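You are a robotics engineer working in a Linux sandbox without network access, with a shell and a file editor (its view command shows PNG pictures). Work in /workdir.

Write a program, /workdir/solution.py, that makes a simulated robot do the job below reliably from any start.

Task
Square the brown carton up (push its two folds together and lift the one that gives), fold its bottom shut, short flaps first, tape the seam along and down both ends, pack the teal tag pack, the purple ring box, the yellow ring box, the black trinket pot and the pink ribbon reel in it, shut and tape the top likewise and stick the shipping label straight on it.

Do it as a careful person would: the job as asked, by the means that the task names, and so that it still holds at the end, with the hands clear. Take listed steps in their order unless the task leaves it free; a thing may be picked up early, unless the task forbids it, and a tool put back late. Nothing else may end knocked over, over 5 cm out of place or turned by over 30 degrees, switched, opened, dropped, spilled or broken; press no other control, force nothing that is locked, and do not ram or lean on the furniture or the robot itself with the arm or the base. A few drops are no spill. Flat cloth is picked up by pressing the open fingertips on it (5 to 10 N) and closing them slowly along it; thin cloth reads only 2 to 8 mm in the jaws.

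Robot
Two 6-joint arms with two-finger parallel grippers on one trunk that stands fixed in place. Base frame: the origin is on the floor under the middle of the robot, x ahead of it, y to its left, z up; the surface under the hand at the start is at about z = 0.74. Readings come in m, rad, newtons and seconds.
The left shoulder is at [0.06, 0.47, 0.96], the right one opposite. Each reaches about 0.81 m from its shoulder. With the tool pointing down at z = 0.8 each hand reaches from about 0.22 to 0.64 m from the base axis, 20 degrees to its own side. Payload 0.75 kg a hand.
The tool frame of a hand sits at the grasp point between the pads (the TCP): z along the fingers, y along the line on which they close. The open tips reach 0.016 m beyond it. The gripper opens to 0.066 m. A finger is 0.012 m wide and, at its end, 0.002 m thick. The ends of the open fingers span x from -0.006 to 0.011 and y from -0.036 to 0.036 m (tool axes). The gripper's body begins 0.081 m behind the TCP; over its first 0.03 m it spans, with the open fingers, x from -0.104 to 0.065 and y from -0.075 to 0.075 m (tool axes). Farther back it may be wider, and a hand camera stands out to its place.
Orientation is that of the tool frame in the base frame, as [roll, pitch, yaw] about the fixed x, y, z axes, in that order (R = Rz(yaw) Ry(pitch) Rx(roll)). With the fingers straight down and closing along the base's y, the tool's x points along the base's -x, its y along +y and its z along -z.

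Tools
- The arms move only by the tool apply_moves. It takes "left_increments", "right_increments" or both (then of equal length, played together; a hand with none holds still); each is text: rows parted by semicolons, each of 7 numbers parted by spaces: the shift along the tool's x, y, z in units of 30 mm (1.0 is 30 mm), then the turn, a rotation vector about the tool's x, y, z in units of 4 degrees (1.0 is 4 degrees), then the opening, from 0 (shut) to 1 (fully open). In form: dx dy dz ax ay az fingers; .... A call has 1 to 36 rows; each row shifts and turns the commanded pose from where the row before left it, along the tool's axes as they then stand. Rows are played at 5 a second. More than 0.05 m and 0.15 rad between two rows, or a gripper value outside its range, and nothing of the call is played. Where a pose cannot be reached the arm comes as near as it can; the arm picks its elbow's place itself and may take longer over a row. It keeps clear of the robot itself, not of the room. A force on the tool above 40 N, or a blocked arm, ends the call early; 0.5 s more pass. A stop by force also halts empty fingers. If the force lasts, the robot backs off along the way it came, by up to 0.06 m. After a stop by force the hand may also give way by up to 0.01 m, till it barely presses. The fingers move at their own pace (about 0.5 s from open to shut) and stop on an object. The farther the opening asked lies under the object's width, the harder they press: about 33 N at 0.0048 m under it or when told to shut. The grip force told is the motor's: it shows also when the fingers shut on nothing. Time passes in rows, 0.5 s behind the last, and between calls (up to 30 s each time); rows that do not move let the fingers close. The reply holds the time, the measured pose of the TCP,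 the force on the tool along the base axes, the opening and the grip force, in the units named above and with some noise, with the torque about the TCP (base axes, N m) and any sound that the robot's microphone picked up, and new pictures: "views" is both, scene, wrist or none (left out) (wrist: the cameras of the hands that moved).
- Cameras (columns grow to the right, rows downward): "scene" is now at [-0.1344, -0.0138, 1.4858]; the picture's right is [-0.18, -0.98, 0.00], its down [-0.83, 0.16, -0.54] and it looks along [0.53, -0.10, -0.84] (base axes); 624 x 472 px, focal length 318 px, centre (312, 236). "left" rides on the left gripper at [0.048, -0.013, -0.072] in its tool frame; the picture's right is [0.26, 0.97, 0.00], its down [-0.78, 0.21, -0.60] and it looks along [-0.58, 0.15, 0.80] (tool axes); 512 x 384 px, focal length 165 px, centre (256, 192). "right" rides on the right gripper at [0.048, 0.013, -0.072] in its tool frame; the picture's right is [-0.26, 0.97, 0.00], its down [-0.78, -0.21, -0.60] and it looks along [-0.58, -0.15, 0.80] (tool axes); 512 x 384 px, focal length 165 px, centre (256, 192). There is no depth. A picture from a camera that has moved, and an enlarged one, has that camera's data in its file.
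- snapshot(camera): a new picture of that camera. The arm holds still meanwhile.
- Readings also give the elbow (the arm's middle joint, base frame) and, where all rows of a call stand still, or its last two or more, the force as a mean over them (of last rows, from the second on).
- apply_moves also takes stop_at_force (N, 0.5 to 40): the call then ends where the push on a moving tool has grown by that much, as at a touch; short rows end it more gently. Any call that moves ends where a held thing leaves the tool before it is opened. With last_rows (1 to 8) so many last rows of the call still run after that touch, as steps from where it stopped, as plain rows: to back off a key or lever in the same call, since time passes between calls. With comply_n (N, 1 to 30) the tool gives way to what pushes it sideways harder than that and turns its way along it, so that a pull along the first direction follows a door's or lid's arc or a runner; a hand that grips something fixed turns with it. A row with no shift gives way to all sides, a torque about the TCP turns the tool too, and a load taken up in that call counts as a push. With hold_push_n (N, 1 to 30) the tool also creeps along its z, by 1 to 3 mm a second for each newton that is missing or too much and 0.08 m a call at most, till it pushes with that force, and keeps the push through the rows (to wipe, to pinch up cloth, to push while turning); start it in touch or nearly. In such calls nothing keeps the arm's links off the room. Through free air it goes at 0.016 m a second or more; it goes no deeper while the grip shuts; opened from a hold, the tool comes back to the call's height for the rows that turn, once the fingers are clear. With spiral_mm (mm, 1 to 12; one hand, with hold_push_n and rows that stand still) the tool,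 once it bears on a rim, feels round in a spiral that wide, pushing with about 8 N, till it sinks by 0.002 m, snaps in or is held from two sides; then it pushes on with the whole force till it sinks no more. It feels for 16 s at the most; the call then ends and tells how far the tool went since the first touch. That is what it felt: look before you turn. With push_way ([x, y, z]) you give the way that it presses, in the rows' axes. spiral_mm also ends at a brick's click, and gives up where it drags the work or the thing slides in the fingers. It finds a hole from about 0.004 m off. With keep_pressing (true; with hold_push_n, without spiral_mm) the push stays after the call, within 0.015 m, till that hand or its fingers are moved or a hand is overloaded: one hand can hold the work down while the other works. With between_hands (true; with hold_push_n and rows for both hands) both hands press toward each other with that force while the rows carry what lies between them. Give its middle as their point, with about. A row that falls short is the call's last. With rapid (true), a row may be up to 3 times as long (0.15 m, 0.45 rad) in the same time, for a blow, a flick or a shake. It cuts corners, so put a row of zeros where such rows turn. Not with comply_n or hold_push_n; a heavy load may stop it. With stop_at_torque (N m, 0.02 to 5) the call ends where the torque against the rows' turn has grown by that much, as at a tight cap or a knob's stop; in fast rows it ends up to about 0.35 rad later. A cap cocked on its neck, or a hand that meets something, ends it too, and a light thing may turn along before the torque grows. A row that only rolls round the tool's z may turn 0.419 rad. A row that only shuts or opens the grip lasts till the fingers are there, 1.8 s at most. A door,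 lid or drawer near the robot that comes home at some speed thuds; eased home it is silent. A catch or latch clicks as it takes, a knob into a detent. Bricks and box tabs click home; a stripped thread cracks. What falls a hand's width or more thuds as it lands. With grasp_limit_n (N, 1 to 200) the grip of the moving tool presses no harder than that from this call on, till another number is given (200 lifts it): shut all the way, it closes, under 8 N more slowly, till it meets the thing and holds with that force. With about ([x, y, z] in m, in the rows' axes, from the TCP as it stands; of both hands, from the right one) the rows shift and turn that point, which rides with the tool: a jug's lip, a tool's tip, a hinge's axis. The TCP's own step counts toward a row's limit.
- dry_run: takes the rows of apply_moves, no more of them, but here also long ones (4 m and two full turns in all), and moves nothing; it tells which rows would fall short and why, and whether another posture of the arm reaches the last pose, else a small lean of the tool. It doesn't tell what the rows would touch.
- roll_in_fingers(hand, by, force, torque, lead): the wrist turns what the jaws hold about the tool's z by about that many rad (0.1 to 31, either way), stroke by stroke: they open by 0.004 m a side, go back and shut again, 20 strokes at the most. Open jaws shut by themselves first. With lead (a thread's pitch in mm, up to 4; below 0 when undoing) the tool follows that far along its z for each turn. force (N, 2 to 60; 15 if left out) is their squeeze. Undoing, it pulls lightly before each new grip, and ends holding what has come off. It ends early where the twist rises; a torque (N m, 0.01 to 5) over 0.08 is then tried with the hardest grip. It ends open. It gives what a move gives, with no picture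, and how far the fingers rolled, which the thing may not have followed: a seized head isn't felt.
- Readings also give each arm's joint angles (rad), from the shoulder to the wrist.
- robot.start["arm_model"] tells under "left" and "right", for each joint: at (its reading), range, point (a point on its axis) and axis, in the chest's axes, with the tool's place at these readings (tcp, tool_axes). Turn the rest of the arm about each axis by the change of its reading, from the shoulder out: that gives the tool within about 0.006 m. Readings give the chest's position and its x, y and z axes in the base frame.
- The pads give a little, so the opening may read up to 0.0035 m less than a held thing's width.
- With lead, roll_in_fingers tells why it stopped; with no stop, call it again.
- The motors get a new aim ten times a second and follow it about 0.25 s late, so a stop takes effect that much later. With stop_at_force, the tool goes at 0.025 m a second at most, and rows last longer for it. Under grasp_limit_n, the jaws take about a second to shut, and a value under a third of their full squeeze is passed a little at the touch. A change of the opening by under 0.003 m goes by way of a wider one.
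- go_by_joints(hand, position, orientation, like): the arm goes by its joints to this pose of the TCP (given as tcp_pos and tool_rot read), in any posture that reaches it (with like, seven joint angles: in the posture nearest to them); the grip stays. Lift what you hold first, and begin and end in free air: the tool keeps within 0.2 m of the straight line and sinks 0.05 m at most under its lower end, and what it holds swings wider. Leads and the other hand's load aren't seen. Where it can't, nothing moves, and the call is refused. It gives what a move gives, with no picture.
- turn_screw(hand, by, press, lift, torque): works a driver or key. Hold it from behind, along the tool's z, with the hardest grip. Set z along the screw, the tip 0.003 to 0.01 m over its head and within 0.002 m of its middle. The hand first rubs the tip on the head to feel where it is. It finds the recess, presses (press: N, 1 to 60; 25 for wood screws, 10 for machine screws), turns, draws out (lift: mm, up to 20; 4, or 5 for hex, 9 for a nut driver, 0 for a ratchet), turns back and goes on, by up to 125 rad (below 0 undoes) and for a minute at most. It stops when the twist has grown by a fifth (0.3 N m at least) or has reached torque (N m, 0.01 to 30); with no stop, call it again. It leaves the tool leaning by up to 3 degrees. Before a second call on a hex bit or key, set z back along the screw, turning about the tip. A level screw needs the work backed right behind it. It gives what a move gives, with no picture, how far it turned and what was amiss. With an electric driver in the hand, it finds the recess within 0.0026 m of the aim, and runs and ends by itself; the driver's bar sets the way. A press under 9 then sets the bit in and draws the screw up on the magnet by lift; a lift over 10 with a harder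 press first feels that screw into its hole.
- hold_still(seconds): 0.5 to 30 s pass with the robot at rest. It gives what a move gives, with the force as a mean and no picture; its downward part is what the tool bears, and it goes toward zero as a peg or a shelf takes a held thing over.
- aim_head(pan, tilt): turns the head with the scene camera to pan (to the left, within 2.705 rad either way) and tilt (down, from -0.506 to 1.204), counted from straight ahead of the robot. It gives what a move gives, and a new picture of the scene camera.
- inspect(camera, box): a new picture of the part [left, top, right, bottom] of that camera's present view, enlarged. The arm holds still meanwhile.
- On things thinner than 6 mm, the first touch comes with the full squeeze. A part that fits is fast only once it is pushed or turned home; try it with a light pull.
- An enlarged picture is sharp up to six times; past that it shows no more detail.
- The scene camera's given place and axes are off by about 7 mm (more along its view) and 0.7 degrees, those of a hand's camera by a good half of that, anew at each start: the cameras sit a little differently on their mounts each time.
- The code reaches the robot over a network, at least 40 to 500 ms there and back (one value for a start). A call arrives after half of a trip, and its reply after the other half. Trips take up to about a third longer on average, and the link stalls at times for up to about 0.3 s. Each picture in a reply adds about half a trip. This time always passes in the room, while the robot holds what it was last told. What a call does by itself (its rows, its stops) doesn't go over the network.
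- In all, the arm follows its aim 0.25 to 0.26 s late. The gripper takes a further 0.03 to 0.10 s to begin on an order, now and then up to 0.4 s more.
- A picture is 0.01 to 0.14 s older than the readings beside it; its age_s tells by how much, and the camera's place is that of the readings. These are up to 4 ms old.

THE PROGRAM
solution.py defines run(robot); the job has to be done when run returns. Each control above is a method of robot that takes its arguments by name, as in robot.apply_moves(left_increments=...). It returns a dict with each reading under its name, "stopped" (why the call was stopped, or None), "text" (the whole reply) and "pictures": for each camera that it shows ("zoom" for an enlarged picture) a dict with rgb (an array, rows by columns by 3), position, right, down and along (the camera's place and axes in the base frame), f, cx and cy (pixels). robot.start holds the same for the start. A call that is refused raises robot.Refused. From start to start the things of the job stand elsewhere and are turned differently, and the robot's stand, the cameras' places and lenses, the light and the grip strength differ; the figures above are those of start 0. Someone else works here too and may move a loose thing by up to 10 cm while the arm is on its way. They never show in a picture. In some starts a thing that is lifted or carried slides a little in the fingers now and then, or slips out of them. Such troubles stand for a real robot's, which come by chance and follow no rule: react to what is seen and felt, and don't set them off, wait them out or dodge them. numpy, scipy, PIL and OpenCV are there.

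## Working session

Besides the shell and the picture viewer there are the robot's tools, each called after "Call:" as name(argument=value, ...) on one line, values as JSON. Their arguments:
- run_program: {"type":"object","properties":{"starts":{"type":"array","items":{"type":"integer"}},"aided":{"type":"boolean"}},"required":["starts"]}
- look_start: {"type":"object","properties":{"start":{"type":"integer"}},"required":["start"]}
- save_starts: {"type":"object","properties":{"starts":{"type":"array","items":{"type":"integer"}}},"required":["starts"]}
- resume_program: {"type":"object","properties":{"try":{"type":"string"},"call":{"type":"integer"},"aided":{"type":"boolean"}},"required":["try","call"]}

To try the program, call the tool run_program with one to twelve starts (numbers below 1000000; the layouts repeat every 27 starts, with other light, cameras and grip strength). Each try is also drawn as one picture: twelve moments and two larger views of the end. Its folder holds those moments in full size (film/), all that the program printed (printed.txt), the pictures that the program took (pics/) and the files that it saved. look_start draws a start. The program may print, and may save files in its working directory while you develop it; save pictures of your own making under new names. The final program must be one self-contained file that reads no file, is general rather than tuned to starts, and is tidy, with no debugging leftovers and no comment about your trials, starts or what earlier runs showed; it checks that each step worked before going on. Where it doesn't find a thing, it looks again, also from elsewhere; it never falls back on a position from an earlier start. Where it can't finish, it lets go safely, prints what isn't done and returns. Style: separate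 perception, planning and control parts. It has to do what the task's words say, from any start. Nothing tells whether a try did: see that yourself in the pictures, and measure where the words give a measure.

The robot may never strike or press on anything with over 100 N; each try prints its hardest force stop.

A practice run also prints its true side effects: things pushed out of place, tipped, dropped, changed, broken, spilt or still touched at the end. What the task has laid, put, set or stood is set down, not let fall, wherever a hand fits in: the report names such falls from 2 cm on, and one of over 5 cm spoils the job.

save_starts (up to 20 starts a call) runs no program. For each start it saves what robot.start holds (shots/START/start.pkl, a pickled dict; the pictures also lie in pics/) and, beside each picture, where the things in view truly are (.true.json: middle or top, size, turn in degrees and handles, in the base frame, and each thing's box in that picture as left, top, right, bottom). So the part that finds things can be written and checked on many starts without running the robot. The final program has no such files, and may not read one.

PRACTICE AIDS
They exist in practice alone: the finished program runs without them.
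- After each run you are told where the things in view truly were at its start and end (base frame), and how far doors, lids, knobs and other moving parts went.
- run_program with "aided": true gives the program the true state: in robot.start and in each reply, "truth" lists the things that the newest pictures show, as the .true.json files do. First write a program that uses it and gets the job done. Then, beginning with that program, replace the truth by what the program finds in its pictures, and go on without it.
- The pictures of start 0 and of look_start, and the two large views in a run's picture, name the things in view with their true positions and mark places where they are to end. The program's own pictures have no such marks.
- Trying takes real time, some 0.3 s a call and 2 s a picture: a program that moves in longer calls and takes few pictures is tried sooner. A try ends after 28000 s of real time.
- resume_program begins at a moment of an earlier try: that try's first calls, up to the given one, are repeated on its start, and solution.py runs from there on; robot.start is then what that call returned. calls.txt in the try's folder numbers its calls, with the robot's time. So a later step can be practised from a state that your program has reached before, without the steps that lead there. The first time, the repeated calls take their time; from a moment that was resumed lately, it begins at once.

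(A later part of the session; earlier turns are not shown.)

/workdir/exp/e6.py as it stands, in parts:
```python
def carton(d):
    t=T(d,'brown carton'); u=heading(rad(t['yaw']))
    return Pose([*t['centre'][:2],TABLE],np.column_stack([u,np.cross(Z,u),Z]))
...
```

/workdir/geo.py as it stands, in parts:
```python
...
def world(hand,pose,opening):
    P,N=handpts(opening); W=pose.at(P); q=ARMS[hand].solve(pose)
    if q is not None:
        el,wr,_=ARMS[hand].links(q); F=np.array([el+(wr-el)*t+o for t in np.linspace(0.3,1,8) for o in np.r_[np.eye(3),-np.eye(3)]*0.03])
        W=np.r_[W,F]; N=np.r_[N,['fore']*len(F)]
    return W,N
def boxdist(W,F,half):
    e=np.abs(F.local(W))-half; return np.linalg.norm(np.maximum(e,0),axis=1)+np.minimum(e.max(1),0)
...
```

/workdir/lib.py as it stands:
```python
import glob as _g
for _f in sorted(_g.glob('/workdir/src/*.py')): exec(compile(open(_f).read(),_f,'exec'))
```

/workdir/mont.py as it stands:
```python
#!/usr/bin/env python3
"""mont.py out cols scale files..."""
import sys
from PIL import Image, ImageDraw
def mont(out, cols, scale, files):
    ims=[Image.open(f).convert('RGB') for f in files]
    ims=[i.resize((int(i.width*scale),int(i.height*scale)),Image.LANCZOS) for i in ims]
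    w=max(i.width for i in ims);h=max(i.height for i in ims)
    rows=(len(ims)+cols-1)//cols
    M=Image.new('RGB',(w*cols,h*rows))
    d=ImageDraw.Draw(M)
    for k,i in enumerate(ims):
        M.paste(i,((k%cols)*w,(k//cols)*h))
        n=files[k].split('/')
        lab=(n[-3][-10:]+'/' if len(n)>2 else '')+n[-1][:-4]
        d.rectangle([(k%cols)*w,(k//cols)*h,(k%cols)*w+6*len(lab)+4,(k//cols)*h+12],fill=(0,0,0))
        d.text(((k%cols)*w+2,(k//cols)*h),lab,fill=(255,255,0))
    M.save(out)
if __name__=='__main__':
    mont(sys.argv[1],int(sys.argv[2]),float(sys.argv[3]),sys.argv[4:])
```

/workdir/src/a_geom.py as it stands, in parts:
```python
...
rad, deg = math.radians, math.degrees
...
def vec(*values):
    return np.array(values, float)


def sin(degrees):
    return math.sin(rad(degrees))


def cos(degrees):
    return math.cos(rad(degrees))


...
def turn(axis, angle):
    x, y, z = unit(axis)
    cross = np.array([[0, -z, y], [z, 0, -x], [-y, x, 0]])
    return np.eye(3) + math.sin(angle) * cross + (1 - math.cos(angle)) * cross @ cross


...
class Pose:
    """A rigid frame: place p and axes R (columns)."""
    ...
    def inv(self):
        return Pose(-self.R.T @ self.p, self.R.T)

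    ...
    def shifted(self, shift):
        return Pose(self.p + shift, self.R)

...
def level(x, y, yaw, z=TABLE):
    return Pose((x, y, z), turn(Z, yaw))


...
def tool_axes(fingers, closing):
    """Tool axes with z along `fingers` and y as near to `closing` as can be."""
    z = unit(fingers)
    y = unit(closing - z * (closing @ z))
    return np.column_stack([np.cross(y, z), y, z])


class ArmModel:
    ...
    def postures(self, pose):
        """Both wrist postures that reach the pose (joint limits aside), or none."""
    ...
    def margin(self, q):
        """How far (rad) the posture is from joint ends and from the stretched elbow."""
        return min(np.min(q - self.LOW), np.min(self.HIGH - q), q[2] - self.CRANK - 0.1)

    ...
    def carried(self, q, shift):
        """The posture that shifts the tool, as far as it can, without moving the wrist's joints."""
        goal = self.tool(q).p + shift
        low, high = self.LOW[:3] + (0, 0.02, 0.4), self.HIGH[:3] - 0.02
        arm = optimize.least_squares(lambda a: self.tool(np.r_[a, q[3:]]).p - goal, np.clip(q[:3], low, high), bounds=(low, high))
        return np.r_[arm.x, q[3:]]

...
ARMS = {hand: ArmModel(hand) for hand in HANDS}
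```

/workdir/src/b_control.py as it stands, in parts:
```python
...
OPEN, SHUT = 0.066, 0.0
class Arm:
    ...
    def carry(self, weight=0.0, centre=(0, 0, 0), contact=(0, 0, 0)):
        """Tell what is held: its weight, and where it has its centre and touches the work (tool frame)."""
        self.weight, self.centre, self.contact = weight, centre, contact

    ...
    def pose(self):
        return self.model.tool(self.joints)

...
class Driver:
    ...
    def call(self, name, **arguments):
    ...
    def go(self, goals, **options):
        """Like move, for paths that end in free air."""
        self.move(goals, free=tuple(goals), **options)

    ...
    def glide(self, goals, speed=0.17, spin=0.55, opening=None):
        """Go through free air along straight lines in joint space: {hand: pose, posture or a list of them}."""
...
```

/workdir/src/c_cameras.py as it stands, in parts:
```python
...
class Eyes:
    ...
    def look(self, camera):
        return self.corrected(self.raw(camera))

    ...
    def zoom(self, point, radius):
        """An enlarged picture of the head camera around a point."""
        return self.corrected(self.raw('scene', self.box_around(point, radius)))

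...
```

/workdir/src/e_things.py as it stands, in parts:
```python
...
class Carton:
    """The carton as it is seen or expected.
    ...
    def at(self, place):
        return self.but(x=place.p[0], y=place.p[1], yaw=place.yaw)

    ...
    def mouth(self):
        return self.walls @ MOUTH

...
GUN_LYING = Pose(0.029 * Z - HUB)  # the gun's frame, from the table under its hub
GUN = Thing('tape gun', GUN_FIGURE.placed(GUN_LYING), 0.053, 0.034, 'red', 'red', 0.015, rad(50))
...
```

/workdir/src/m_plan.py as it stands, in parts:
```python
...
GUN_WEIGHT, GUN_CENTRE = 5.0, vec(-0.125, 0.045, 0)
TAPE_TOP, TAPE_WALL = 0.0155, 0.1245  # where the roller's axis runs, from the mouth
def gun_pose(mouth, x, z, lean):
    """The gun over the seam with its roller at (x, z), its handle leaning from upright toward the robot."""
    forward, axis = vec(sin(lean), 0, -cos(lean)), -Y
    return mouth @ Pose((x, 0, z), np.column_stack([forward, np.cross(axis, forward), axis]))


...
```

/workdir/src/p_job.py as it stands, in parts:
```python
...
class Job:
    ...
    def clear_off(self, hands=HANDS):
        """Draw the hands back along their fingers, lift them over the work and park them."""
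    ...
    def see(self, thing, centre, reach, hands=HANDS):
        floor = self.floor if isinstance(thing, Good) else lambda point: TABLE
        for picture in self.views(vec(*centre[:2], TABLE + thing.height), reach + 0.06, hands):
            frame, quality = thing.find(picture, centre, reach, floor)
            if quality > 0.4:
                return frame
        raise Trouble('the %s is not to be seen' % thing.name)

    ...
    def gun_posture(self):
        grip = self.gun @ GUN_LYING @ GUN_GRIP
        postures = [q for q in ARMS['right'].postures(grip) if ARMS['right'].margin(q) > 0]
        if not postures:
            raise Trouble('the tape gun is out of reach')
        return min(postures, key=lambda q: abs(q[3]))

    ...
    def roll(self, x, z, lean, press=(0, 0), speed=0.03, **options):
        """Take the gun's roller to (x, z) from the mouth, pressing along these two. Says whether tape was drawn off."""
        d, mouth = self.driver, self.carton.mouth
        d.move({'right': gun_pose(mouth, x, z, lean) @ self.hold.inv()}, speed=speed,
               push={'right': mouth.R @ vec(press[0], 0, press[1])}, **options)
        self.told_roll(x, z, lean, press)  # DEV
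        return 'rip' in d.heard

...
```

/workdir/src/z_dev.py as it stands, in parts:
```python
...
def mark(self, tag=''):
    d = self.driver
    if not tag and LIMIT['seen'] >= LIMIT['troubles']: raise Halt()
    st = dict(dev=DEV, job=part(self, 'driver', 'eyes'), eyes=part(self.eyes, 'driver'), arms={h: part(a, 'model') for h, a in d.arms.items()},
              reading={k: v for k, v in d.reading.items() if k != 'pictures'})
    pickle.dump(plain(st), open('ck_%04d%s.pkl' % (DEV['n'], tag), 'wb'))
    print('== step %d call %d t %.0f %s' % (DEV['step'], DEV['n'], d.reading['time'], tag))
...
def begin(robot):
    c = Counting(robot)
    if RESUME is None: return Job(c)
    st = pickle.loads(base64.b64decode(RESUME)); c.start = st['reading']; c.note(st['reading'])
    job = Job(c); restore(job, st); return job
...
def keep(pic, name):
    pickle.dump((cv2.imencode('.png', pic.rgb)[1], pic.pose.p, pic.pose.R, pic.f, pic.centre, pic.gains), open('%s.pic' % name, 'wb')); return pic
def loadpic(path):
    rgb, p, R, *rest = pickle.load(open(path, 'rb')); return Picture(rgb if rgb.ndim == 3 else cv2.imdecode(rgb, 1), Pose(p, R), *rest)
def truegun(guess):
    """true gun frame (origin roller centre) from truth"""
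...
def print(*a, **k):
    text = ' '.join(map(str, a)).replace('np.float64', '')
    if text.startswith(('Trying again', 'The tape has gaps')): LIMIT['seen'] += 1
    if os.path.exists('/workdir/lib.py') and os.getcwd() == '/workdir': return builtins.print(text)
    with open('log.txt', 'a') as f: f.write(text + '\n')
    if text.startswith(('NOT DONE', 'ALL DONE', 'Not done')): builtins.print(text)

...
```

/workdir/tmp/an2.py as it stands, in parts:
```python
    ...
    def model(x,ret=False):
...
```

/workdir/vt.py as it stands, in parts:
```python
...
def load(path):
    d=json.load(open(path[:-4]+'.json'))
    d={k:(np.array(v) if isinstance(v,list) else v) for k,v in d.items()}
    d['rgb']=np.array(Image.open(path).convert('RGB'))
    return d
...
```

```bash
cd /workdir && grep -n "GUN" -A12 src/e_things.py | sed -n 1,90p; ls runs/053_start7/pics runs/009_start*/pics 2>/dev/null | head -60; cat geo.py
```

```text
229:GUN_FIGURE = (Figure.drum(HUB, 0.054, 0.024) + Figure.ring(HUB + 0.024 * Z, 0.037) + Figure.drum(0 * Z, 0.0118, 0.0245)
230-              + Figure.block(vec(-0.2945, 0.0225, -0.016), vec(-0.172, 0.0435, 0.016))
231-              + Figure(panels=[(vec(-0.195, 0.02, -0.027), 0.195 * X, 0.055 * Y)]))
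232:GUN_LYING = Pose(0.029 * Z - HUB)  # the gun's frame, from the table under its hub
233:GUN = Thing('tape gun', GUN_FIGURE.placed(GUN_LYING), 0.053, 0.034, 'red', 'red', 0.015, rad(50))
234-
235-
236-def gun_in_hand(picture, tool, hold):
237-    """The gun's frame in the tool's, starting from a guess at it, and the quality of the fit."""
238-    def slipped(values):
239-        return Pose(R=hold.R) @ nudge(values) @ Pose(-hold.inv().p)
240-
241:    match = Match(Edges(picture, robot_pixels(picture)), lambda values: GUN_FIGURE.placed(tool @ slipped(values)),
242-                  np.zeros(6), (0.006, 0.002, 0.003, 0.02, 0.05, 0.02))
243-    match.solve(scanned={0: np.linspace(-0.021, 0.021, 29), 4: np.linspace(-0.2, 0.2, 33)})
244-    note(match)  # DEV
245-    return slipped(match.values), match.quality
246-
247-
runs/009_start0/pics:
000_left.json
000_left.png
000_right.json
000_right.png
000_scene.json
000_scene.png
002_scene.json
002_scene.png
007_zoom.json
007_zoom.png
011_zoom.json
011_zoom.png
016_left.json
016_left.png
017_zoom.json
017_zoom.png
020_left.json
020_left.png
021_zoom.json
021_zoom.png
025_left.json
025_left.png
026_zoom.json
026_zoom.png
030_left.json
030_left.png
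031_zoom.json
031_zoom.png
033_left.json
033_left.png
034_zoom.json
034_zoom.png

runs/053_start7/pics:
298_scene.json
298_scene.png
307_zoom.json
307_zoom.png
308_right.json
308_right.png
312_zoom.json
312_zoom.png
313_right.json
313_right.png
"""offline clearance model"""
from lib import *
def boxpts(x,y,z,n=4): return np.array([[a,b,c] for a in np.linspace(*x,n) for b in np.linspace(*y,n) for c in np.linspace(*z,n)])
def handpts(opening):
    g=opening/2; P=[]; N=[]
    for s in (-1,1):
        for t in np.linspace(0,1,8):
            z=0.016-0.068*t
            for x in (-0.006-0.023*t,0.008+0.021*t):
                for y in (0,0.002+min(0.024,0.026*t)): P.append([x,s*(g+y),z]); N.append('finger')
        for p in boxpts((-0.029,0.029),(s*g,s*(g+0.026)),(-0.075,-0.052),2): P.append(p); N.append('finger')
    for n,b in (('rail',((-.025,.025),(-.076,.076),(-.10,-.075))),('d405',((-.12,-.07),(-.021,.021),(-.135,-.093))),('arm405',((-.07,-.02),(-.012,.012),(-.125,-.10))),('cube',((.04,.062),(-.022,.022),(-.097,-.072))),('motor',((-.04,.025),(-.025,.025),(-.135,-.10))),('wrist',((-.035,.035),(-.035,.035),(-.235,-.135)))):
        for p in boxpts(*b): P.append(p); N.append(n)
    return np.array(P),np.array(N)
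def world(hand,pose,opening):
    P,N=handpts(opening); W=pose.at(P); q=ARMS[hand].solve(pose)
    if q is not None:
        el,wr,_=ARMS[hand].links(q); F=np.array([el+(wr-el)*t+o for t in np.linspace(0.3,1,8) for o in np.r_[np.eye(3),-np.eye(3)]*0.03])
        W=np.r_[W,F]; N=np.r_[N,['fore']*len(F)]
    return W,N
def boxdist(W,F,half):
    e=np.abs(F.local(W))-half; return np.linalg.norm(np.maximum(e,0),axis=1)+np.minimum(e.max(1),0)
PLATE=(Pose([-0.3,0,0.4]),vec(0.478,1,0.433))
def report(hand,pose,opening=0.0,boxes={},tag='',skip=()):
    W,N=world(hand,pose,opening); q=ARMS[hand].solve(pose); out=[]
    for n,(F,h) in dict(plate=PLATE,table=(Pose([0.6,0,0.64]),vec(0.38,1,0.1)),**boxes).items():
        dd=boxdist(W,F,h); m=~np.isin(N,skip) if n!='plate' else np.ones(len(N),bool)
        if n=='table': m=N!='finger'
        k=np.where(m)[0][dd[m].argmin()]
        if dd[k]<0.04: out.append('%s/%s %d'%(n,N[k],dd[k]*1000))
    print(tag,hand[0],None if q is None else (np.degrees(q).round(0).astype(int).tolist(),round(float(ARMS[hand].margin(q)),2)),*out,sep=' | ')
def between(Pl,ol,Pr,orr):
    A,Na=world('left',Pl,ol); B,Nb=world('right',Pr,orr); D=np.linalg.norm(A[:,None]-B[None],axis=2); i,j=np.unravel_index(D.argmin(),D.shape); return round(D.min()*1000),str(Na[i]),str(Nb[j])
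def tube(C,th,T=0.0034):
    """panels of the lying carton at wall angle th (deg): name -> (frame, half sizes), walls and flaps together"""
    t=rad(th); e=vec(math.cos(t),0,math.sin(t)); n=vec(-math.sin(t),0,math.cos(t)); A=vec(-.11,0,T); B=vec(.11,0,T); Rw=np.column_stack([e,Y,n])
    return {'left':(C@Pose(A+.075*e+T/2*n,Rw),vec(.075,.12,T/2)),'right':(C@Pose(B+.075*e-T/2*n,Rw),vec(.075,.12,T/2)),'back':(C@Pose(A+.15*e+.11*X+T/2*Z),vec(.11,.12,T/2))}
def clear(hand,pose,opening,boxes,skip=()):
    W,N=world(hand,pose,opening); m=~np.isin(N,skip); out={}
    for n,(F,h) in boxes.items():
        dd=boxdist(W[m],F,h); out[n]=(round(dd.min()*1000),str(N[m][dd.argmin()]))
    return out
def tube2(C,th,fl=0,T=0.0034):
    """like tube, with the left bottom flap bent outward by fl deg"""
    b=tube(C,th); F,h=b['left']; H=F@Pose([0,-.045,0],turn(X,-rad(fl)))
    b['left']=(F@Pose([0,.0375,0]),vec(.075,.0825,T/2)); b['flap']=(H@Pose([0,-.0375,0]),vec(.075,.0375,T/2)); return b
def score(hand,P,opening,boxes={},need=0.008):
    q=ARMS[hand].solve(P)
    if q is None: return -9,'reach',None
    W,N=world(hand,P,opening); s={'joint':ARMS[hand].margin(q)/0.15*need,'q4':(abs(q[4])-0.2)/0.15*need,'plate':boxdist(W,*PLATE).min(),'table':W[N!='finger',2].min()-0.74}
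    for n,(F,h,*x) in boxes.items(): s[n]=boxdist(W,F,h).min()+(x[0] if x else 0)
    k=min(s,key=s.get); return s[k],k,q
def axes(tau,psi,roll,base=X):
    """fingers lean tau toward heading psi; roll 0 = closing in the vertical plane (y forward-up)"""
    w=turn(Z,rad(psi))@base; f=w*math.sin(rad(tau))-Z*math.cos(rad(tau)); return f,turn(f,rad(roll))@(w*math.cos(rad(tau))+Z*math.sin(rad(tau)))
```

```bash
cd /workdir && python3 mont.py tmp/m.png 2 1.0 runs/053_start7/pics/307_zoom.png runs/053_start7/pics/308_right.png runs/053_start7/pics/312_zoom.png runs/053_start7/pics/313_right.png
```

```text
(no output)
```

View /workdir/tmp/m.png

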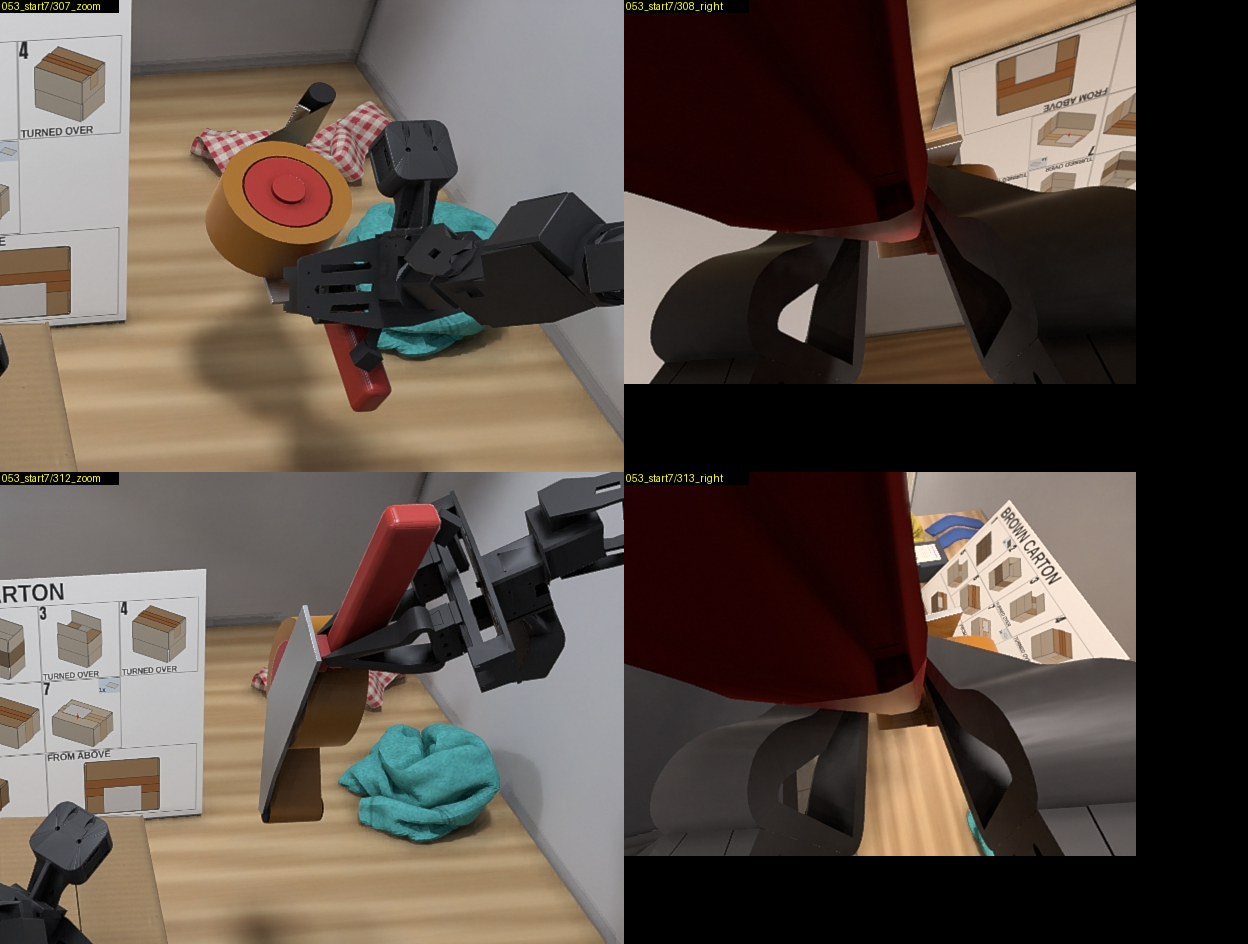

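```bash
cd /workdir
./py <<'EOF'
import geo
def grip(a,x=-0.188,z=-0.002,s=-1): return Pose((x,0.033,z),tool_axes(vec(cos(a),0,-sin(a)),s*Y))
A=ARMS['right']
for a in (33,):
  hold=grip(a).inv()
  for stance,cx,cy in (('upended',.365,-.10),('upended',.35,-.13),('upright',.385,-.10),('upright',.385,-.13)):
    c=Carton(stance,cx,cy,0); M=c.mouth
    print(a,stance,cx,cy)
    for x,z,l in ((.15,.03,2),(.1245,-.05,0),(.1245,0,0),(.1,.0155,5),(.03,.0155,15),(-.03,.0155,30),(-.1,.0155,45),(-.125,.0155,50),(-.1245,-.003,57),(-.1245,-.048,57),(-.1245,-.048,33)):
        P=gun_pose(M,x,z,l)@hold.inv()
        qs=A.postures(P); W,N=geo.world('right',P,0.021)
        print('  ',x,z,l,[ (np.degrees(q).round().astype(int).tolist(),round(float(A.margin(q)),2)) for q in qs], 'plate',round(geo.boxdist(W,*geo.PLATE).min()*1000))
EOF
```

```text
33 upended 0.365 -0.1
   0.15 0.03 2 [] plate 442
   0.1245 -0.05 0 [([30, 40, 39, 28, 84, -59], 0.39), ([30, 40, 39, -152, -84, 121], 0.25)] plate 349
   0.1245 0 0 [] plate 410
   0.1 0.0155 5 [([33, 29, 45, 25, 84, -56], 0.49), ([33, 29, 45, -155, -84, 124], 0.19)] plate 376
   0.03 0.0155 15 [([44, 4, 83, 16, 61, -54], 1.04), ([44, 4, 83, -164, -61, 126], 0.04)] plate 321
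   -0.03 0.0155 30 [([64, -13, 107, -12, 44, -29], 1.14), ([64, -13, 107, 168, -44, 151], -0.03)] plate 261
   -0.1 0.0155 45 [([95, -16, 120, -54, 52, 16], 0.91), ([95, -16, 120, 126, -52, -164], 0.05)] plate 222
   -0.125 0.0155 50 [([105, -14, 121, -62, 60, 27], 0.88), ([105, -14, 121, 118, -60, -153], 0.23)] plate 207
   -0.1245 -0.003 57 [([111, -8, 126, -72, 64, 39], 0.8), ([111, -8, 126, 108, -64, -141], 0.44)] plate 162
   -0.1245 -0.048 57 [([111, -3, 131, -77, 61, 50], 0.72), ([111, -3, 131, 103, -61, -130], 0.63)] plate 117
   -0.1245 -0.048 33 [([87, -15, 123, -41, 41, 11], 0.85), ([87, -15, 123, 139, -41, -169], -0.05)] plate 178
33 upended 0.35 -0.13
   0.15 0.03 2 [] plate 433
   0.1245 -0.05 0 [([28, 31, 54, 29, 79, -64], 0.63), ([28, 31, 54, -151, -79, 116], 0.27)] plate 361
   0.1245 0 0 [([28, 34, 40, 29, 90, -58], 0.4), ([28, 34, 40, -151, -90, 122], 0.18)] plate 370
   0.1 0.0155 5 [([31, 21, 58, 26, 80, -60], 0.7), ([31, 21, 58, -154, -80, 120], 0.21)] plate 380
   0.03 0.0155 15 [([42, -2, 90, 17, 60, -57], 1.05), ([42, -2, 90, -163, -60, 123], 0.06)] plate 313
   -0.03 0.0155 30 [([65, -19, 112, -12, 44, -29], 1.04), ([65, -19, 112, 168, -44, 151], -0.03)] plate 256
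   -0.1 0.0155 45 [([99, -22, 124, -54, 56, 19], 0.83), ([99, -22, 124, 126, -56, -161], 0.08)] plate 222
   -0.125 0.0155 50 [([110, -18, 126, -62, 64, 29], 0.81), ([110, -18, 126, 118, -64, -151], 0.27)] plate 207
   -0.1245 -0.003 57 [([116, -12, 130, -70, 68, 41], 0.72), ([116, -12, 130, 110, -68, -139], 0.48)] plate 162
   -0.1245 -0.048 57 [([116, -7, 135, -74, 65, 52], 0.64), ([116, -7, 135, 106, -65, -128], 0.62)] plate 117
   -0.1245 -0.048 33 [([90, -21, 128, -42, 43, 14], 0.76), ([90, -21, 128, 138, -43, -166], -0.0)] plate 178
33 upright 0.385 -0.1
   0.15 0.03 2 [] plate 405
   0.1245 -0.05 0 [([29, 43, 46, 30, 75, -65], 0.41), ([29, 43, 46, -150, -75, 115], 0.28)] plate 328
   0.1245 0 0 [([29, 46, 33, 29, 85, -60], 0.27), ([29, 46, 33, -151, -85, 120], 0.26)] plate 338
   0.1 0.0155 5 [([32, 30, 57, 26, 72, -63], 0.65), ([32, 30, 57, -154, -72, 117], 0.22)] plate 348
   0.03 0.0155 15 [([42, 8, 92, 20, 50, -62], 1.04), ([42, 8, 92, -160, -50, 118], 0.11)] plate 270
   -0.03 0.0155 30 [([61, -8, 116, -12, 30, -30], 0.97), ([61, -8, 116, 168, -30, 150], -0.03)] plate 201
   -0.1 0.0155 45 [([91, -11, 130, -66, 41, 31], 0.74), ([91, -11, 130, 114, -41, -149], 0.31)] plate 151
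   -0.125 0.0155 50 [([101, -8, 131, -73, 50, 42], 0.71), ([101, -8, 131, 107, -50, -138], 0.5)] plate 136
   -0.1245 -0.003 57 [([107, 0, 134, -83, 57, 56], 0.66), ([107, 0, 134, 97, -57, -124], 0.66)] plate 91
   -0.1245 -0.048 57 [([107, 8, 136, -89, 56, 68], 0.62), ([107, 8, 136, 91, -56, -112], 0.62)] plate 46
   -0.1245 -0.048 33 [([83, -9, 132, -56, 28, 26], 0.7), ([83, -9, 132, 124, -28, -154], 0.22)] plate 107
33 upright 0.385 -0.13
   0.15 0.03 2 [] plate 405
   0.1245 -0.05 0 [([26, 39, 54, 31, 74, -69], 0.48), ([26, 39, 54, -149, -74, 111], 0.29)] plate 336
   0.1245 0 0 [([26, 40, 43, 30, 82, -64], 0.45), ([26, 40, 43, -150, -82, 116], 0.28)] plate 348
   0.1 0.0155 5 [([29, 26, 63, 28, 72, -67], 0.71), ([29, 26, 63, -152, -72, 113], 0.24)] plate 348
   0.03 0.0155 15 [([38, 4, 96, 23, 50, -66], 1.1), ([38, 4, 96, -157, -50, 114], 0.15)] plate 270
   -0.03 0.0155 30 [([58, -13, 121, -8, 29, -36], 0.89), ([58, -13, 121, 172, -29, 144], -0.1)] plate 201
   -0.1 0.0155 45 [([91, -17, 135, -66, 41, 31], 0.64), ([91, -17, 135, 114, -41, -149], 0.3)] plate 151
   -0.125 0.0155 50 [([102, -14, 137, -72, 51, 43], 0.62), ([102, -14, 137, 108, -51, -137], 0.51)] plate 136
   -0.1245 -0.003 57 [([109, -5, 140, -82, 58, 58], 0.56), ([109, -5, 140, 98, -58, -122], 0.56)] plate 91
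   -0.1245 -0.048 57 [([109, 4, 142, -89, 57, 71], 0.52), ([109, 4, 142, 91, -57, -109], 0.52)] plate 46
   -0.1245 -0.048 33 [([82, -14, 137, -55, 27, 25], 0.6), ([82, -14, 137, 125, -27, -155], 0.2)] plate 107
```

```bash
cd /workdir && ./py <<'EOF'
import geo, glob, json
def grip(a,x=-0.188,z=-0.002,s=-1): return Pose((x,0.033,z),tool_axes(vec(cos(a),0,-sin(a)),s*Y))
A=ARMS['right']
for s in range(14):
    f=glob.glob('shots/%d/pics/*scene.true.json'%s) or glob.glob('shots/%d/*scene*.true.json'%s)
    if not f: continue
    t=json.load(open(f[0])); t=t if isinstance(t,list) else t.get('things',t)
    g=[o for o in t if 'gun' in o['name']]
    if not g: print(s,'no gun'); continue
    g=g[0]; yaw=rad(g.get('yaw',g.get('turn',0)))
    G=Pose(vec(*g['centre'][:2],0.769),turn(Z,yaw))@Pose(-vec(-0.142,0.051,0))
    P=G@grip(50); W,N=geo.world('right',P,0.066)
    print(s,G.p.round(2),round(deg(yaw)),[(np.degrees(q).round().astype(int).tolist(),round(float(A.margin(q)),2)) for q in A.postures(P)],'plate',round(geo.boxdist(W,*geo.PLATE).min()*1000),'table',round((W[N!='finger',2].min()-.74)*1000))
EOF
cat exp/x.py; cat build.py
```

```text
0 no gun
1 no gun
2 no gun
3 no gun
4 no gun
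5 no gun
6 no gun
7 no gun
8 no gun
9 no gun
10 no gun
11 no gun
12 no gun
13 no gun
def run(robot):
    job = begin(robot); d = job.driver; mouth = job.carton.mouth; top, wall = TAPE_TOP, TAPE_WALL
    P = lambda x, z, l: gun_pose(mouth, x, z, l) @ job.hold.inv()
    d.go({'right': [P(0.1, 0.05, 5).shifted(-0.1 * Y), P(0.075, 0.03, 0)]})
    job.roll(0.075, top, 0, (0, -5))
    job.roll(0.095, top, -2, (0, -5))
    job.roll(0.112, top - 0.001, -4, (0, -5))
    job.roll(0.121, 0.008, -6, (-2, -4))
    job.roll(wall, -0.002, -8, (-5, -1))
    for z in (-0.012, -0.022, -0.032, -0.042, -0.052):
        job.roll(wall, z, -10, (-6.5, 0))
    for z in (-0.03, -0.005):
        job.roll(wall, z, -8, (-3, 0))
    for spot in ((wall + 0.003, 0, -3), (wall + 0.001, top + 0.01, 2), (0.095, top + 0.01, 2)):
        job.roll(*spot)
    keep(job.eyes.zoom(mouth.at(0.05, 0, 0.05), 0.15), 'far')
    print('ALL DONE')
#!/usr/bin/env python3
"""build.py exp/x.py [runs/NNN/ck_tag.pkl]  -> solution.py (dev build)"""
import sys,glob,base64
src=''.join(open(f).read() for f in sorted(glob.glob('/workdir/src/*.py')))
res=None
if len(sys.argv)>2:
    res=base64.b64encode(open(glob.glob(sys.argv[2])[0],'rb').read()).decode()
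src+='\nRESUME = %r\n'%res+open(sys.argv[1]).read()
open('/workdir/solution.py','w').write(src)
compile(src,'solution.py','exec')
```

```bash
cd /workdir && cat tmp/rep.py | head -120; grep -h "^  tape " runs/07[0-2]*/log.txt | head -20
```

```text
import sys; sys.path.insert(0,'/workdir')
from dry import *
a=sys.argv[1:]; last=int(a[0]); report([EXTRA[int(x)]() if int(x) in EXTRA else int(x) for x in a[1:]],last=last)
  tape [ 0.539 -0.537  0.74 ] -0 q0.58 c0.41 err [ 4. -1.]
  tape [ 0.419 -0.537  0.74 ] -5 q0.13 c0.13 err [-116.    2.]
  tape [ 0.58  -0.427  0.74 ] -2 q0.56 c0.38 err [10.  3.]
  tape [ 0.461 -0.587  0.74 ] -1 q0.56 c0.39 err [-0. -1.]
  tape [ 0.338 -0.581  0.74 ] 6 q0.12 c0.12 err [-122.   -0.]
  tape [ 0.567 -0.408  0.74 ] -2 q0.55 c0.39 err [-4.  1.]
  tape [ 0.541 -0.537  0.74 ] -0 q0.58 c0.42 err [ 6. -1.]
  tape [ 0.421 -0.538  0.74 ] -6 q0.14 c0.13 err [-115.    1.]
  tape [ 0.518 -0.506  0.74 ] -6 q0.55 c0.39 err [-2. -2.]
  tape [ 0.517 -0.505  0.74 ] -6 q0.56 c0.40 
  tape [ 0.516 -0.505  0.74 ] -6 q0.50 c0.17 err [-4. -1.]
  tape [ 0.461 -0.503  0.74 ] -5 q0.56 c0.39 err [-2. -1.]
  tape [ 0.459 -0.503  0.74 ] -5 q0.50 c0.17 err [-4. -0.]
  tape [ 0.512 -0.5    0.74 ] 6 q0.56 c0.39 err [-5. -4.]
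  tape [ 0.519 -0.425  0.74 ] 3 q0.57 c0.38 err [5. 5.]
  tape [ 0.525 -0.426  0.74 ] 0 q0.58 c0.37 
  tape [ 0.526 -0.425  0.74 ] 1 q0.48 c0.12 err [6. 7.]
  tape [ 0.525 -0.434  0.74 ] 0 q0.57 c0.41 err [10. -5.]
  tape [ 0.567 -0.409  0.74 ] -2 q0.55 c0.39 err [-4. -0.]
```

```bash
cd /workdir && ./py <<'EOF'
import geo, glob, json
def grip(a,x=-0.188,z=-0.002,s=-1): return Pose((x,0.033,z),tool_axes(vec(cos(a),0,-sin(a)),s*Y))
A=ARMS['right']
for a in (48,52,65,75):
  print(a)
  for x,y,yaw in ((.54,-.54,0),(.58,-.43,-2),(.46,-.59,-1),(.57,-.41,-2),(.46,-.5,-5),(.52,-.5,6),(.525,-.425,0)):
    P=level(x,y,rad(yaw))@GUN_LYING@grip(a); W,N=geo.world('right',P,0.066)
    print('  ',x,y,yaw,[(np.degrees(q).round().astype(int).tolist(),round(float(A.margin(q)),2)) for q in A.postures(P)],'plate',round(geo.boxdist(W,*geo.PLATE).min()*1000),'table',round((W[N!='finger',2].min()-.74)*1000))
st=ck('072_start2/ck_0220gun'); print(st['job']['gun'],deg(st['job']['gun'].yaw),st['job']['carton'].values)
EOF
```

```text
48
   0.54 -0.54 0 [([-20, 27, 135, 148, 26, 14], 0.31), ([-20, 27, 135, -32, -26, -166], 0.0)] plate 100 table 16
   0.58 -0.43 -2 [([4, 29, 130, -169, 21, -6], -0.04), ([4, 29, 130, 11, -21, 174], -0.13)] plate 139 table 16
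   0.46 -0.59 -1 [([-38, 24, 145, 134, 34, 12], 0.46), ([-38, 24, 145, -46, -34, -168], -0.04)] plate 20 table 16
   0.57 -0.41 -2 [([8, 28, 132, -162, 22, -9], 0.07), ([8, 28, 132, 18, -22, 171], -0.08)] plate 129 table 16
   0.46 -0.5 -5 [([-11, 22, 154, 173, 39, 1], -0.12), ([-11, 22, 154, -7, -39, -179], -0.23)] plate 17 table 16
   0.52 -0.5 6 [([-18, 25, 140, 146, 29, 12], 0.35), ([-18, 25, 140, -34, -29, -168], -0.03)] plate 82 table 16
   0.525 -0.425 0 [([4, 25, 142, -174, 29, -2], -0.14), ([4, 25, 142, 6, -29, 178], -0.2)] plate 85 table 16
52
   0.54 -0.54 0 [([-19, 26, 133, 142, 19, 21], 0.42), ([-19, 26, 133, -38, -19, -159], 0.12)] plate 102 table 26
   0.58 -0.43 -2 [([4, 28, 128, -165, 14, -10], 0.02), ([4, 28, 128, 15, -14, 170], -0.07)] plate 141 table 26
   0.46 -0.59 -1 [([-36, 22, 144, 130, 28, 18], 0.49), ([-36, 22, 144, -50, -28, -162], 0.07)] plate 22 table 26
   0.57 -0.41 -2 [([8, 27, 130, -157, 16, -14], 0.15), ([8, 27, 130, 23, -16, 166], 0.01)] plate 131 table 26
   0.46 -0.5 -5 [([-11, 20, 153, 173, 31, 2], -0.11), ([-11, 20, 153, -7, -31, -178], -0.21)] plate 19 table 26
   0.52 -0.5 6 [([-17, 24, 138, 141, 22, 18], 0.43), ([-17, 24, 138, -39, -22, -162], 0.08)] plate 84 table 26
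   0.525 -0.425 0 [([4, 23, 140, -173, 21, -3], -0.12), ([4, 23, 140, 7, -21, 177], -0.18)] plate 87 table 26
65
   0.54 -0.54 0 [([-17, 24, 126, 51, 9, 114], 0.74), ([-17, 24, 126, -129, -9, -66], 0.65)] plate 114 table 61
   0.58 -0.43 -2 [([3, 27, 120, -15, 8, -160], 0.11), ([3, 27, 120, 165, -8, 20], 0.03)] plate 153 table 61
   0.46 -0.59 -1 [([-32, 19, 138, 84, 12, 68], 0.6), ([-32, 19, 138, -96, -12, -112], 0.6)] plate 34 table 61
   0.57 -0.41 -2 [([7, 26, 122, -27, 8, -145], 0.36), ([7, 26, 122, 153, -8, 35], 0.23)] plate 143 table 61
   0.46 -0.5 -5 [([-10, 16, 145, 161, 7, 14], 0.09), ([-10, 16, 145, -19, -7, -166], 0.01)] plate 32 table 61
   0.52 -0.5 6 [([-14, 22, 131, 67, 9, 95], 0.72), ([-14, 22, 131, -113, -9, -85], 0.72)] plate 96 table 61
   0.525 -0.425 0 [([4, 22, 132, -48, 2, -129], 0.66), ([4, 22, 132, 132, -2, 51], 0.6)] plate 99 table 61
75
   0.54 -0.54 0 [([-15, 26, 119, 11, 21, 155], 0.2), ([-15, 26, 119, -169, -21, -25], -0.05)] plate 133 table 86
   0.58 -0.43 -2 [([3, 29, 112, -3, 24, -173], -0.11), ([3, 29, 112, 177, -24, 7], -0.19)] plate 171 table 86
   0.46 -0.59 -1 [([-28, 20, 131, 24, 17, 130], 0.63), ([-28, 20, 131, -156, -17, -50], 0.18)] plate 56 table 86
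   0.57 -0.41 -2 [([6, 28, 114, -5, 23, -168], -0.03), ([6, 28, 114, 175, -23, 12], -0.15)] plate 161 table 86
   0.46 -0.5 -5 [([-9, 16, 139, 7, 10, 169], -0.05), ([-9, 16, 139, -173, -10, -11], -0.13)] plate 53 table 86
   0.52 -0.5 6 [([-12, 23, 124, 14, 19, 149], 0.29), ([-12, 23, 124, -166, -19, -31], 0.0)] plate 116 table 86
   0.525 -0.425 0 [([3, 23, 125, -3, 17, -174], -0.14), ([3, 23, 125, 177, -17, 6], -0.19)] plate 119 table 86
[ 0.517 -0.505  0.74 ] pointing [0. 0. 1.] -5.8919372255822875 [(0.36471001845764023), (-0.0908688424545831), (-0.0015692572247330977), (88.27640044195547), (89.58446657777384), (95.0), (90.04344220557553), (95.0)]
```

```bash
cd /workdir && cat > exp/x.py <<'EOF'
def ggrip(a, x=-0.188, z=-0.004): return Pose((x, 0.033, z), tool_axes(vec(cos(a), 0, -sin(a)), -Y))
def inhand(job, tag, guess):
    d = job.driver; job.eyes.zoom(d.right.pose.p, 0.25); P = d.right.pose; g = truegun(P @ guess)
    if g is None: print(tag, 'no truth'); return guess
    h = g.inv() @ P
    print('  %s tcp %s alpha %.1f side %.1f %.1f w%.1f q%s' % (tag, (h.p * 1000).round(), deg(math.atan2(-h.R[2, 2], h.R[0, 2])), deg(h.R[0, 1]), deg(h.R[2, 1]), d.right.width * 1000, np.degrees(d.right.joints).round()))
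    return h.inv()
def run(robot):
    job = begin(robot); d = job.driver; model = ARMS['right']; mouth = job.carton.mouth; top, wall = TAPE_TOP, TAPE_WALL
    q = job.gun_posture()
    d.glide({'right': [model.carried(q, 0.17 * Z), model.carried(q, 0.04 * Z)]})
    d.glide({'right': model.carried(q, 0.001 * Z)}, speed=0.04)
    d.right.carry(); d.grip('right', 0.05); job.clear_off(['right'])
    job.gun = job.see(GUN, job.gun.p, 0.12, ['right'])
    a, q = max(((a, q) for a in range(52, 72) for q in model.postures(job.gun @ GUN_LYING @ ggrip(a))), key=lambda o: min(model.margin(o[1]), 0.5) - 0.002 * o[0] + 0.05 * (o[1][4] > 0))
    print('pick', a, np.degrees(q).round())
    high = model.carried(q, vec(-0.02, 0, 0.13)); bent = high.copy(); bent[4] = max(high[4], 0.4)
    d.glide({'right': [bent, high, model.carried(q, vec(-0.01, 0, 0.05))]}, opening=OPEN)
    d.glide({'right': q}, speed=0.06)
    d.grip('right', SHUT, grasp_limit_n=9)
    hold = inhand(job, 'gripped', ggrip(a).inv())
    d.right.carry(GUN_WEIGHT, hold.at(GUN_CENTRE), hold.p)
    for up in (0.03, 0.06, 0.09, 0.12, 0.15):
        d.glide({'right': model.carried(q, up * Z)}, speed=0.05)
        hold = inhand(job, 'up %.2f' % up, hold)
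    keep(job.eyes.zoom(d.right.pose.p, 0.2), 'lifted'); keep(job.eyes.look('right'), 'wrist')
    d.grip('right', SHUT, grasp_limit_n=200); d.call('hold_still', seconds=1)
    hold = inhand(job, 'firm', hold)
    job.hold = hold; d.right.carry(GUN_WEIGHT, hold.at(GUN_CENTRE), hold.p)
    shown = gun_pose(job.carton.place, 0.03, 0.23, 15).shifted(-0.2 * Y)
    d.glide({'right': shown @ hold.inv()})
    job.hold = hold = inhand(job, 'shown', hold); keep(job.eyes.zoom(shown.at(-0.15, 0.03, 0), 0.2), 'shown')
    job.mark('roll')
    P = lambda x, z, l: gun_pose(mouth, x, z, l) @ job.hold.inv()
    d.go({'right': [P(0.15, 0.03, 16).shifted(-0.1 * Y), P(0.15, 0.02, 16), P(0.14, -0.03, 6), P(0.138, -0.05, 3)]})
    job.roll(wall, -0.05, 3)
    for f in (3, 5, 6.5, 8): job.roll(wall, -0.05, 3, (-f, 0), rest=2)
    for z in (-0.04, -0.03, -0.02, -0.01): job.roll(wall, z, 4, (-8, 0))
    inhand(job, 'pressed', hold)
    job.roll(wall + 0.012, -0.02, 6)
    inhand(job, 'eased', hold)
    keep(job.eyes.zoom(mouth.at(0.05, 0, 0.05), 0.2), 'far')
    print('ALL DONE')
EOF
./build.py exp/x.py runs/072_start2/ck_0220gun.pkl
```

```text
(no output)
```

Call:
resume_program(try="072_start2", call=220, aided=true)

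```text
start 2: the program ran to its end; ended at 520 s after 43 calls; force stops 0; side effects: carton back bottom is still touched; carton front bottom is still touched; tape gun is still touched; picture: runs/076_start2/film.png
truly, at the start (base frame, m): teal tag pack middle [0.377, 0.068, 0.76], turned 177.0 degrees; brown carton inside top [0.423, -0.145, 0.818], turned -116.0 degrees; purple ring box middle [0.435, 0.236, 0.768], turned 177.0 degrees; yellow ring box middle [0.335, 0.241, 0.768], turned 177.0 degrees; black trinket pot middle [0.431, 0.149, 0.771], turned 177.0 degrees; pink ribbon reel middle [0.331, 0.154, 0.761], turned 177.0 degrees; shipping label middle [0.59, 0.075, 0.815], turned -90.0 degrees; brown carton front bottom flap middle [0.383, -0.126, 0.742], turned to 0.0 degrees (shut 90.0, open 0.0); brown carton back bottom flap middle [0.317, -0.261, 0.751], turned to 0.0 degrees (shut 90.0, open 0.0); brown carton left bottom flap middle [0.402, -0.096, 0.748], turned to 0.0 degrees (shut 90.0, open 0.0); brown carton back wall middle [0.393, -0.297, 0.751], turned to 178.0 degrees (shut 90.0, open 0.0); brown carton left wall middle [0.474, -0.131, 0.748], turned to 2.0 degrees (shut 90.0, open 0.0); brown carton front top flap middle [0.534, -0.199, 0.742], turned to 0.0 degrees (shut 90.0, open 0.0); brown carton left top flap middle [0.545, -0.166, 0.748], turned to 0.0 degrees (shut 90.0, open 0.0); brown carton back top flap middle [0.468, -0.334, 0.751], turned to 0.0 degrees (shut 90.0, open 0.0); black work board middle [0.381, 0.154, 0.744], turned 177.0 degrees
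truly, at the end (base frame, m): brown carton middle [0.368, -0.01, 0.86], turned 179.0 degrees; teal tag pack middle [0.377, 0.072, 0.76], turned 177.0 degrees; brown carton inside top [0.367, -0.087, 0.9], turned 179.0 degrees; purple ring box middle [0.435, 0.24, 0.768], turned 177.0 degrees; yellow ring box middle [0.336, 0.245, 0.768], turned 177.0 degrees; black trinket pot middle [0.431, 0.153, 0.771], turned 177.0 degrees; pink ribbon reel middle [0.331, 0.158, 0.761], turned 177.0 degrees; shipping label middle [0.59, 0.075, 0.815], turned -90.0 degrees; brown carton right bottom flap middle [0.291, -0.086, 0.902], turned to 90.0 degrees (shut 90.0, open 0.0); brown carton right wall middle [0.253, -0.085, 0.86], turned to 88.4 degrees (shut 90.0, open 0.0); red tape gun middle [0.535, -0.087, 1.023], turned -7.0 degrees; brown carton back bottom flap middle [0.362, -0.125, 0.906], turned to 90.3 degrees (shut 90.0, open 0.0); brown carton front bottom flap middle [0.368, -0.048, 0.905], turned to 90.3 degrees (shut 90.0, open 0.0); brown carton back wall middle [0.362, -0.164, 0.861], turned to 91.6 degrees (shut 90.0, open 0.0); brown carton right top flap middle [0.253, -0.086, 0.78], turned to -0.1 degrees (shut 90.0, open 0.0); brown carton left bottom flap middle [0.439, -0.087, 0.902], turned to 90.0 degrees (shut 90.0, open 0.0)
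truly, parts that move: brown carton front bottom flap turns from 90 (shut) to 0 (open) degrees: 0 at the start, 0 to 90.3 on the way, 90.3 at the end; brown carton back bottom flap turns from 90 (shut) to 0 (open) degrees: 0 at the start, 0 to 90.3 on the way, 90.3 at the end; brown carton left bottom flap turns from 90 (shut) to 0 (open) degrees: 0 at the start, 0 to 90 on the way, 90 at the end; brown carton back wall turns from 90 (shut) to 0 (open) degrees: 178 at the start, 91.6 to 178 on the way, 91.6 at the end; brown carton left wall turns from 90 (shut) to 0 (open) degrees: 2 at the start, 2 to 88.4 on the way, 88.4 at the end; brown carton front top flap turns from 90 (shut) to 0 (open) degrees: 0 at the start, 0 to 0 on the way, 0 at the end; brown carton left top flap turns from 90 (shut) to 0 (open) degrees: 0 at the start, -0.8 to 0 on the way, -0.8 at the end; brown carton back top flap turns from 90 (shut) to 0 (open) degrees: 0 at the start, 0 to 0.2 on the way, 0.2 at the end
ALL DONE
```

```bash
cd /workdir && cat runs/076_start2/log.txt; ./py <<'EOF'
for n in ('lifted','wrist','shown','far'):
    cv2.imwrite('tmp/%s.png'%n, loadpic('runs/076_start2/%s.pic'%n).rgb[...,::-1])
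EOF
python3 mont.py tmp/m.png 2 1.0 tmp/lifted.png tmp/wrist.png tmp/shown.png tmp/far.png
```

```text
  tape [ 0.521 -0.504  0.74 ] -6 q0.59 c0.37 err [-2. -1.]
pick 65 [ -8.  22. 133.  61.   1. 117.]
  gripped tcp [-188.   30.   -6.] alpha 65.1 side 0.5 0.3 w22.4 q[ -8.  22. 132.  55.   1. 122.]
  up 0.03 tcp [-190.   31.   -9.] alpha 52.0 side -0.8 -5.7 w22.3 q[ -8.  16. 135.  53.   1. 124.]
  up 0.06 tcp [-193.   31.  -10.] alpha 41.1 side -1.0 -7.4 w22.3 q[ -8.  10. 137.  54.   1. 124.]
  up 0.09 tcp [-192.   31.  -10.] alpha 40.8 side -1.1 -4.5 w22.3 q[ -8.   4. 139.  53.   1. 125.]
  up 0.12 tcp [-192.   31.   -9.] alpha 40.5 side -1.5 -2.2 w21.9 q[ -8.  -1. 140.  54.   1. 125.]
  up 0.15 tcp [-193.   30.   -9.] alpha 40.0 side -1.0 -0.5 w21.9 q[ -9.  -7. 141.  54.   2. 123.]
  firm tcp [-192.   30.   -9.] alpha 39.9 side -1.1 -0.6 w21.7 q[ -9.  -7. 141.  55.   2. 123.]
  shown tcp [-189.   32.   -5.] alpha 39.8 side -0.3 -3.0 w21.7 q[ 12. -14.  96.  36.  78. -83.]
== step 3 call 249 t 503 roll
   roll  124 -50  3 [0, 0] e[ 3 -1 -6] [-1  4 -8] 21.7  F [ 9.7  4.4 -2. ] M [-0.04, -0.04, 0.02] lean 2
   roll  124 -50  3 [-3, 0] e[-1 -1 -7] [ 1 -1 -9] 21.7  F [ 6.8  2.8 -4.3] M [0.03, -0.45, 0.04] lean 4
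   roll  124 -50  3 [-5, 0] e[-5  2 -7] [-2  4 -9] 22.0  F [11.5  3.3 -2.7] M [-0.06, -0.54, -0.02] lean 4
   roll  124 -50  3 [-6.5, 0.0] e[-11   2  -7] [ -2   1 -10] 22.2  F [12.1  3.7 -2.6] M [-0.1, -0.63, 0.01] lean 5
   roll  124 -50  3 [-8, 0] e[-15   6  -7] [ -1   8 -11] 22.9  F [11.3  3.6 -2.7] M [-0.12, -0.71, 0.01] lean 6
   roll  124 -40  4 [-8, 0] e[-17   4 -14] [ -1   4 -18] 23.0  F [ 8.7  1.7 -5.5] M [0.11, -0.82, -0.01] lean 7
   roll  124 -30  4 [-8, 0] e[-17   6 -10] [  0   6 -13] 23.0  F [-2.4 -3.3 -7.7] M [0.09, -0.66, 0.02] lean 7
   roll  124 -20  4 [-8, 0] e[-17   6  -5] [-1 10 -8] 23.0  F [-4.  -4.9 -7.9] M [0.1, -0.65, 0.01] lean 7
   roll  124 -10  4 [-8, 0] e[-17   7  -5] [-1 10 -8] 23.0 rip F [-3.1 -5.4 -7.9] M [0.05, -0.62, 0.02] lean 7
  pressed tcp [-190.   35.   -3.] alpha 39.8 side -5.9 1.4 w23.0 q[ 32.  32.  48.  32.  76. -58.]
   roll  136 -20  6 [0, 0] e[-2  3 -5] [-4  2 -9] 21.7  F [ 9.5  5.1 -1.7] M [0.06, 0.21, 0.0] lean 6
  eased tcp [-192.   33.   -5.] alpha 40.1 side -0.7 -1.5 w21.7 q[ 31.  32.  50.  31.  72. -61.]
ALL DONE
```

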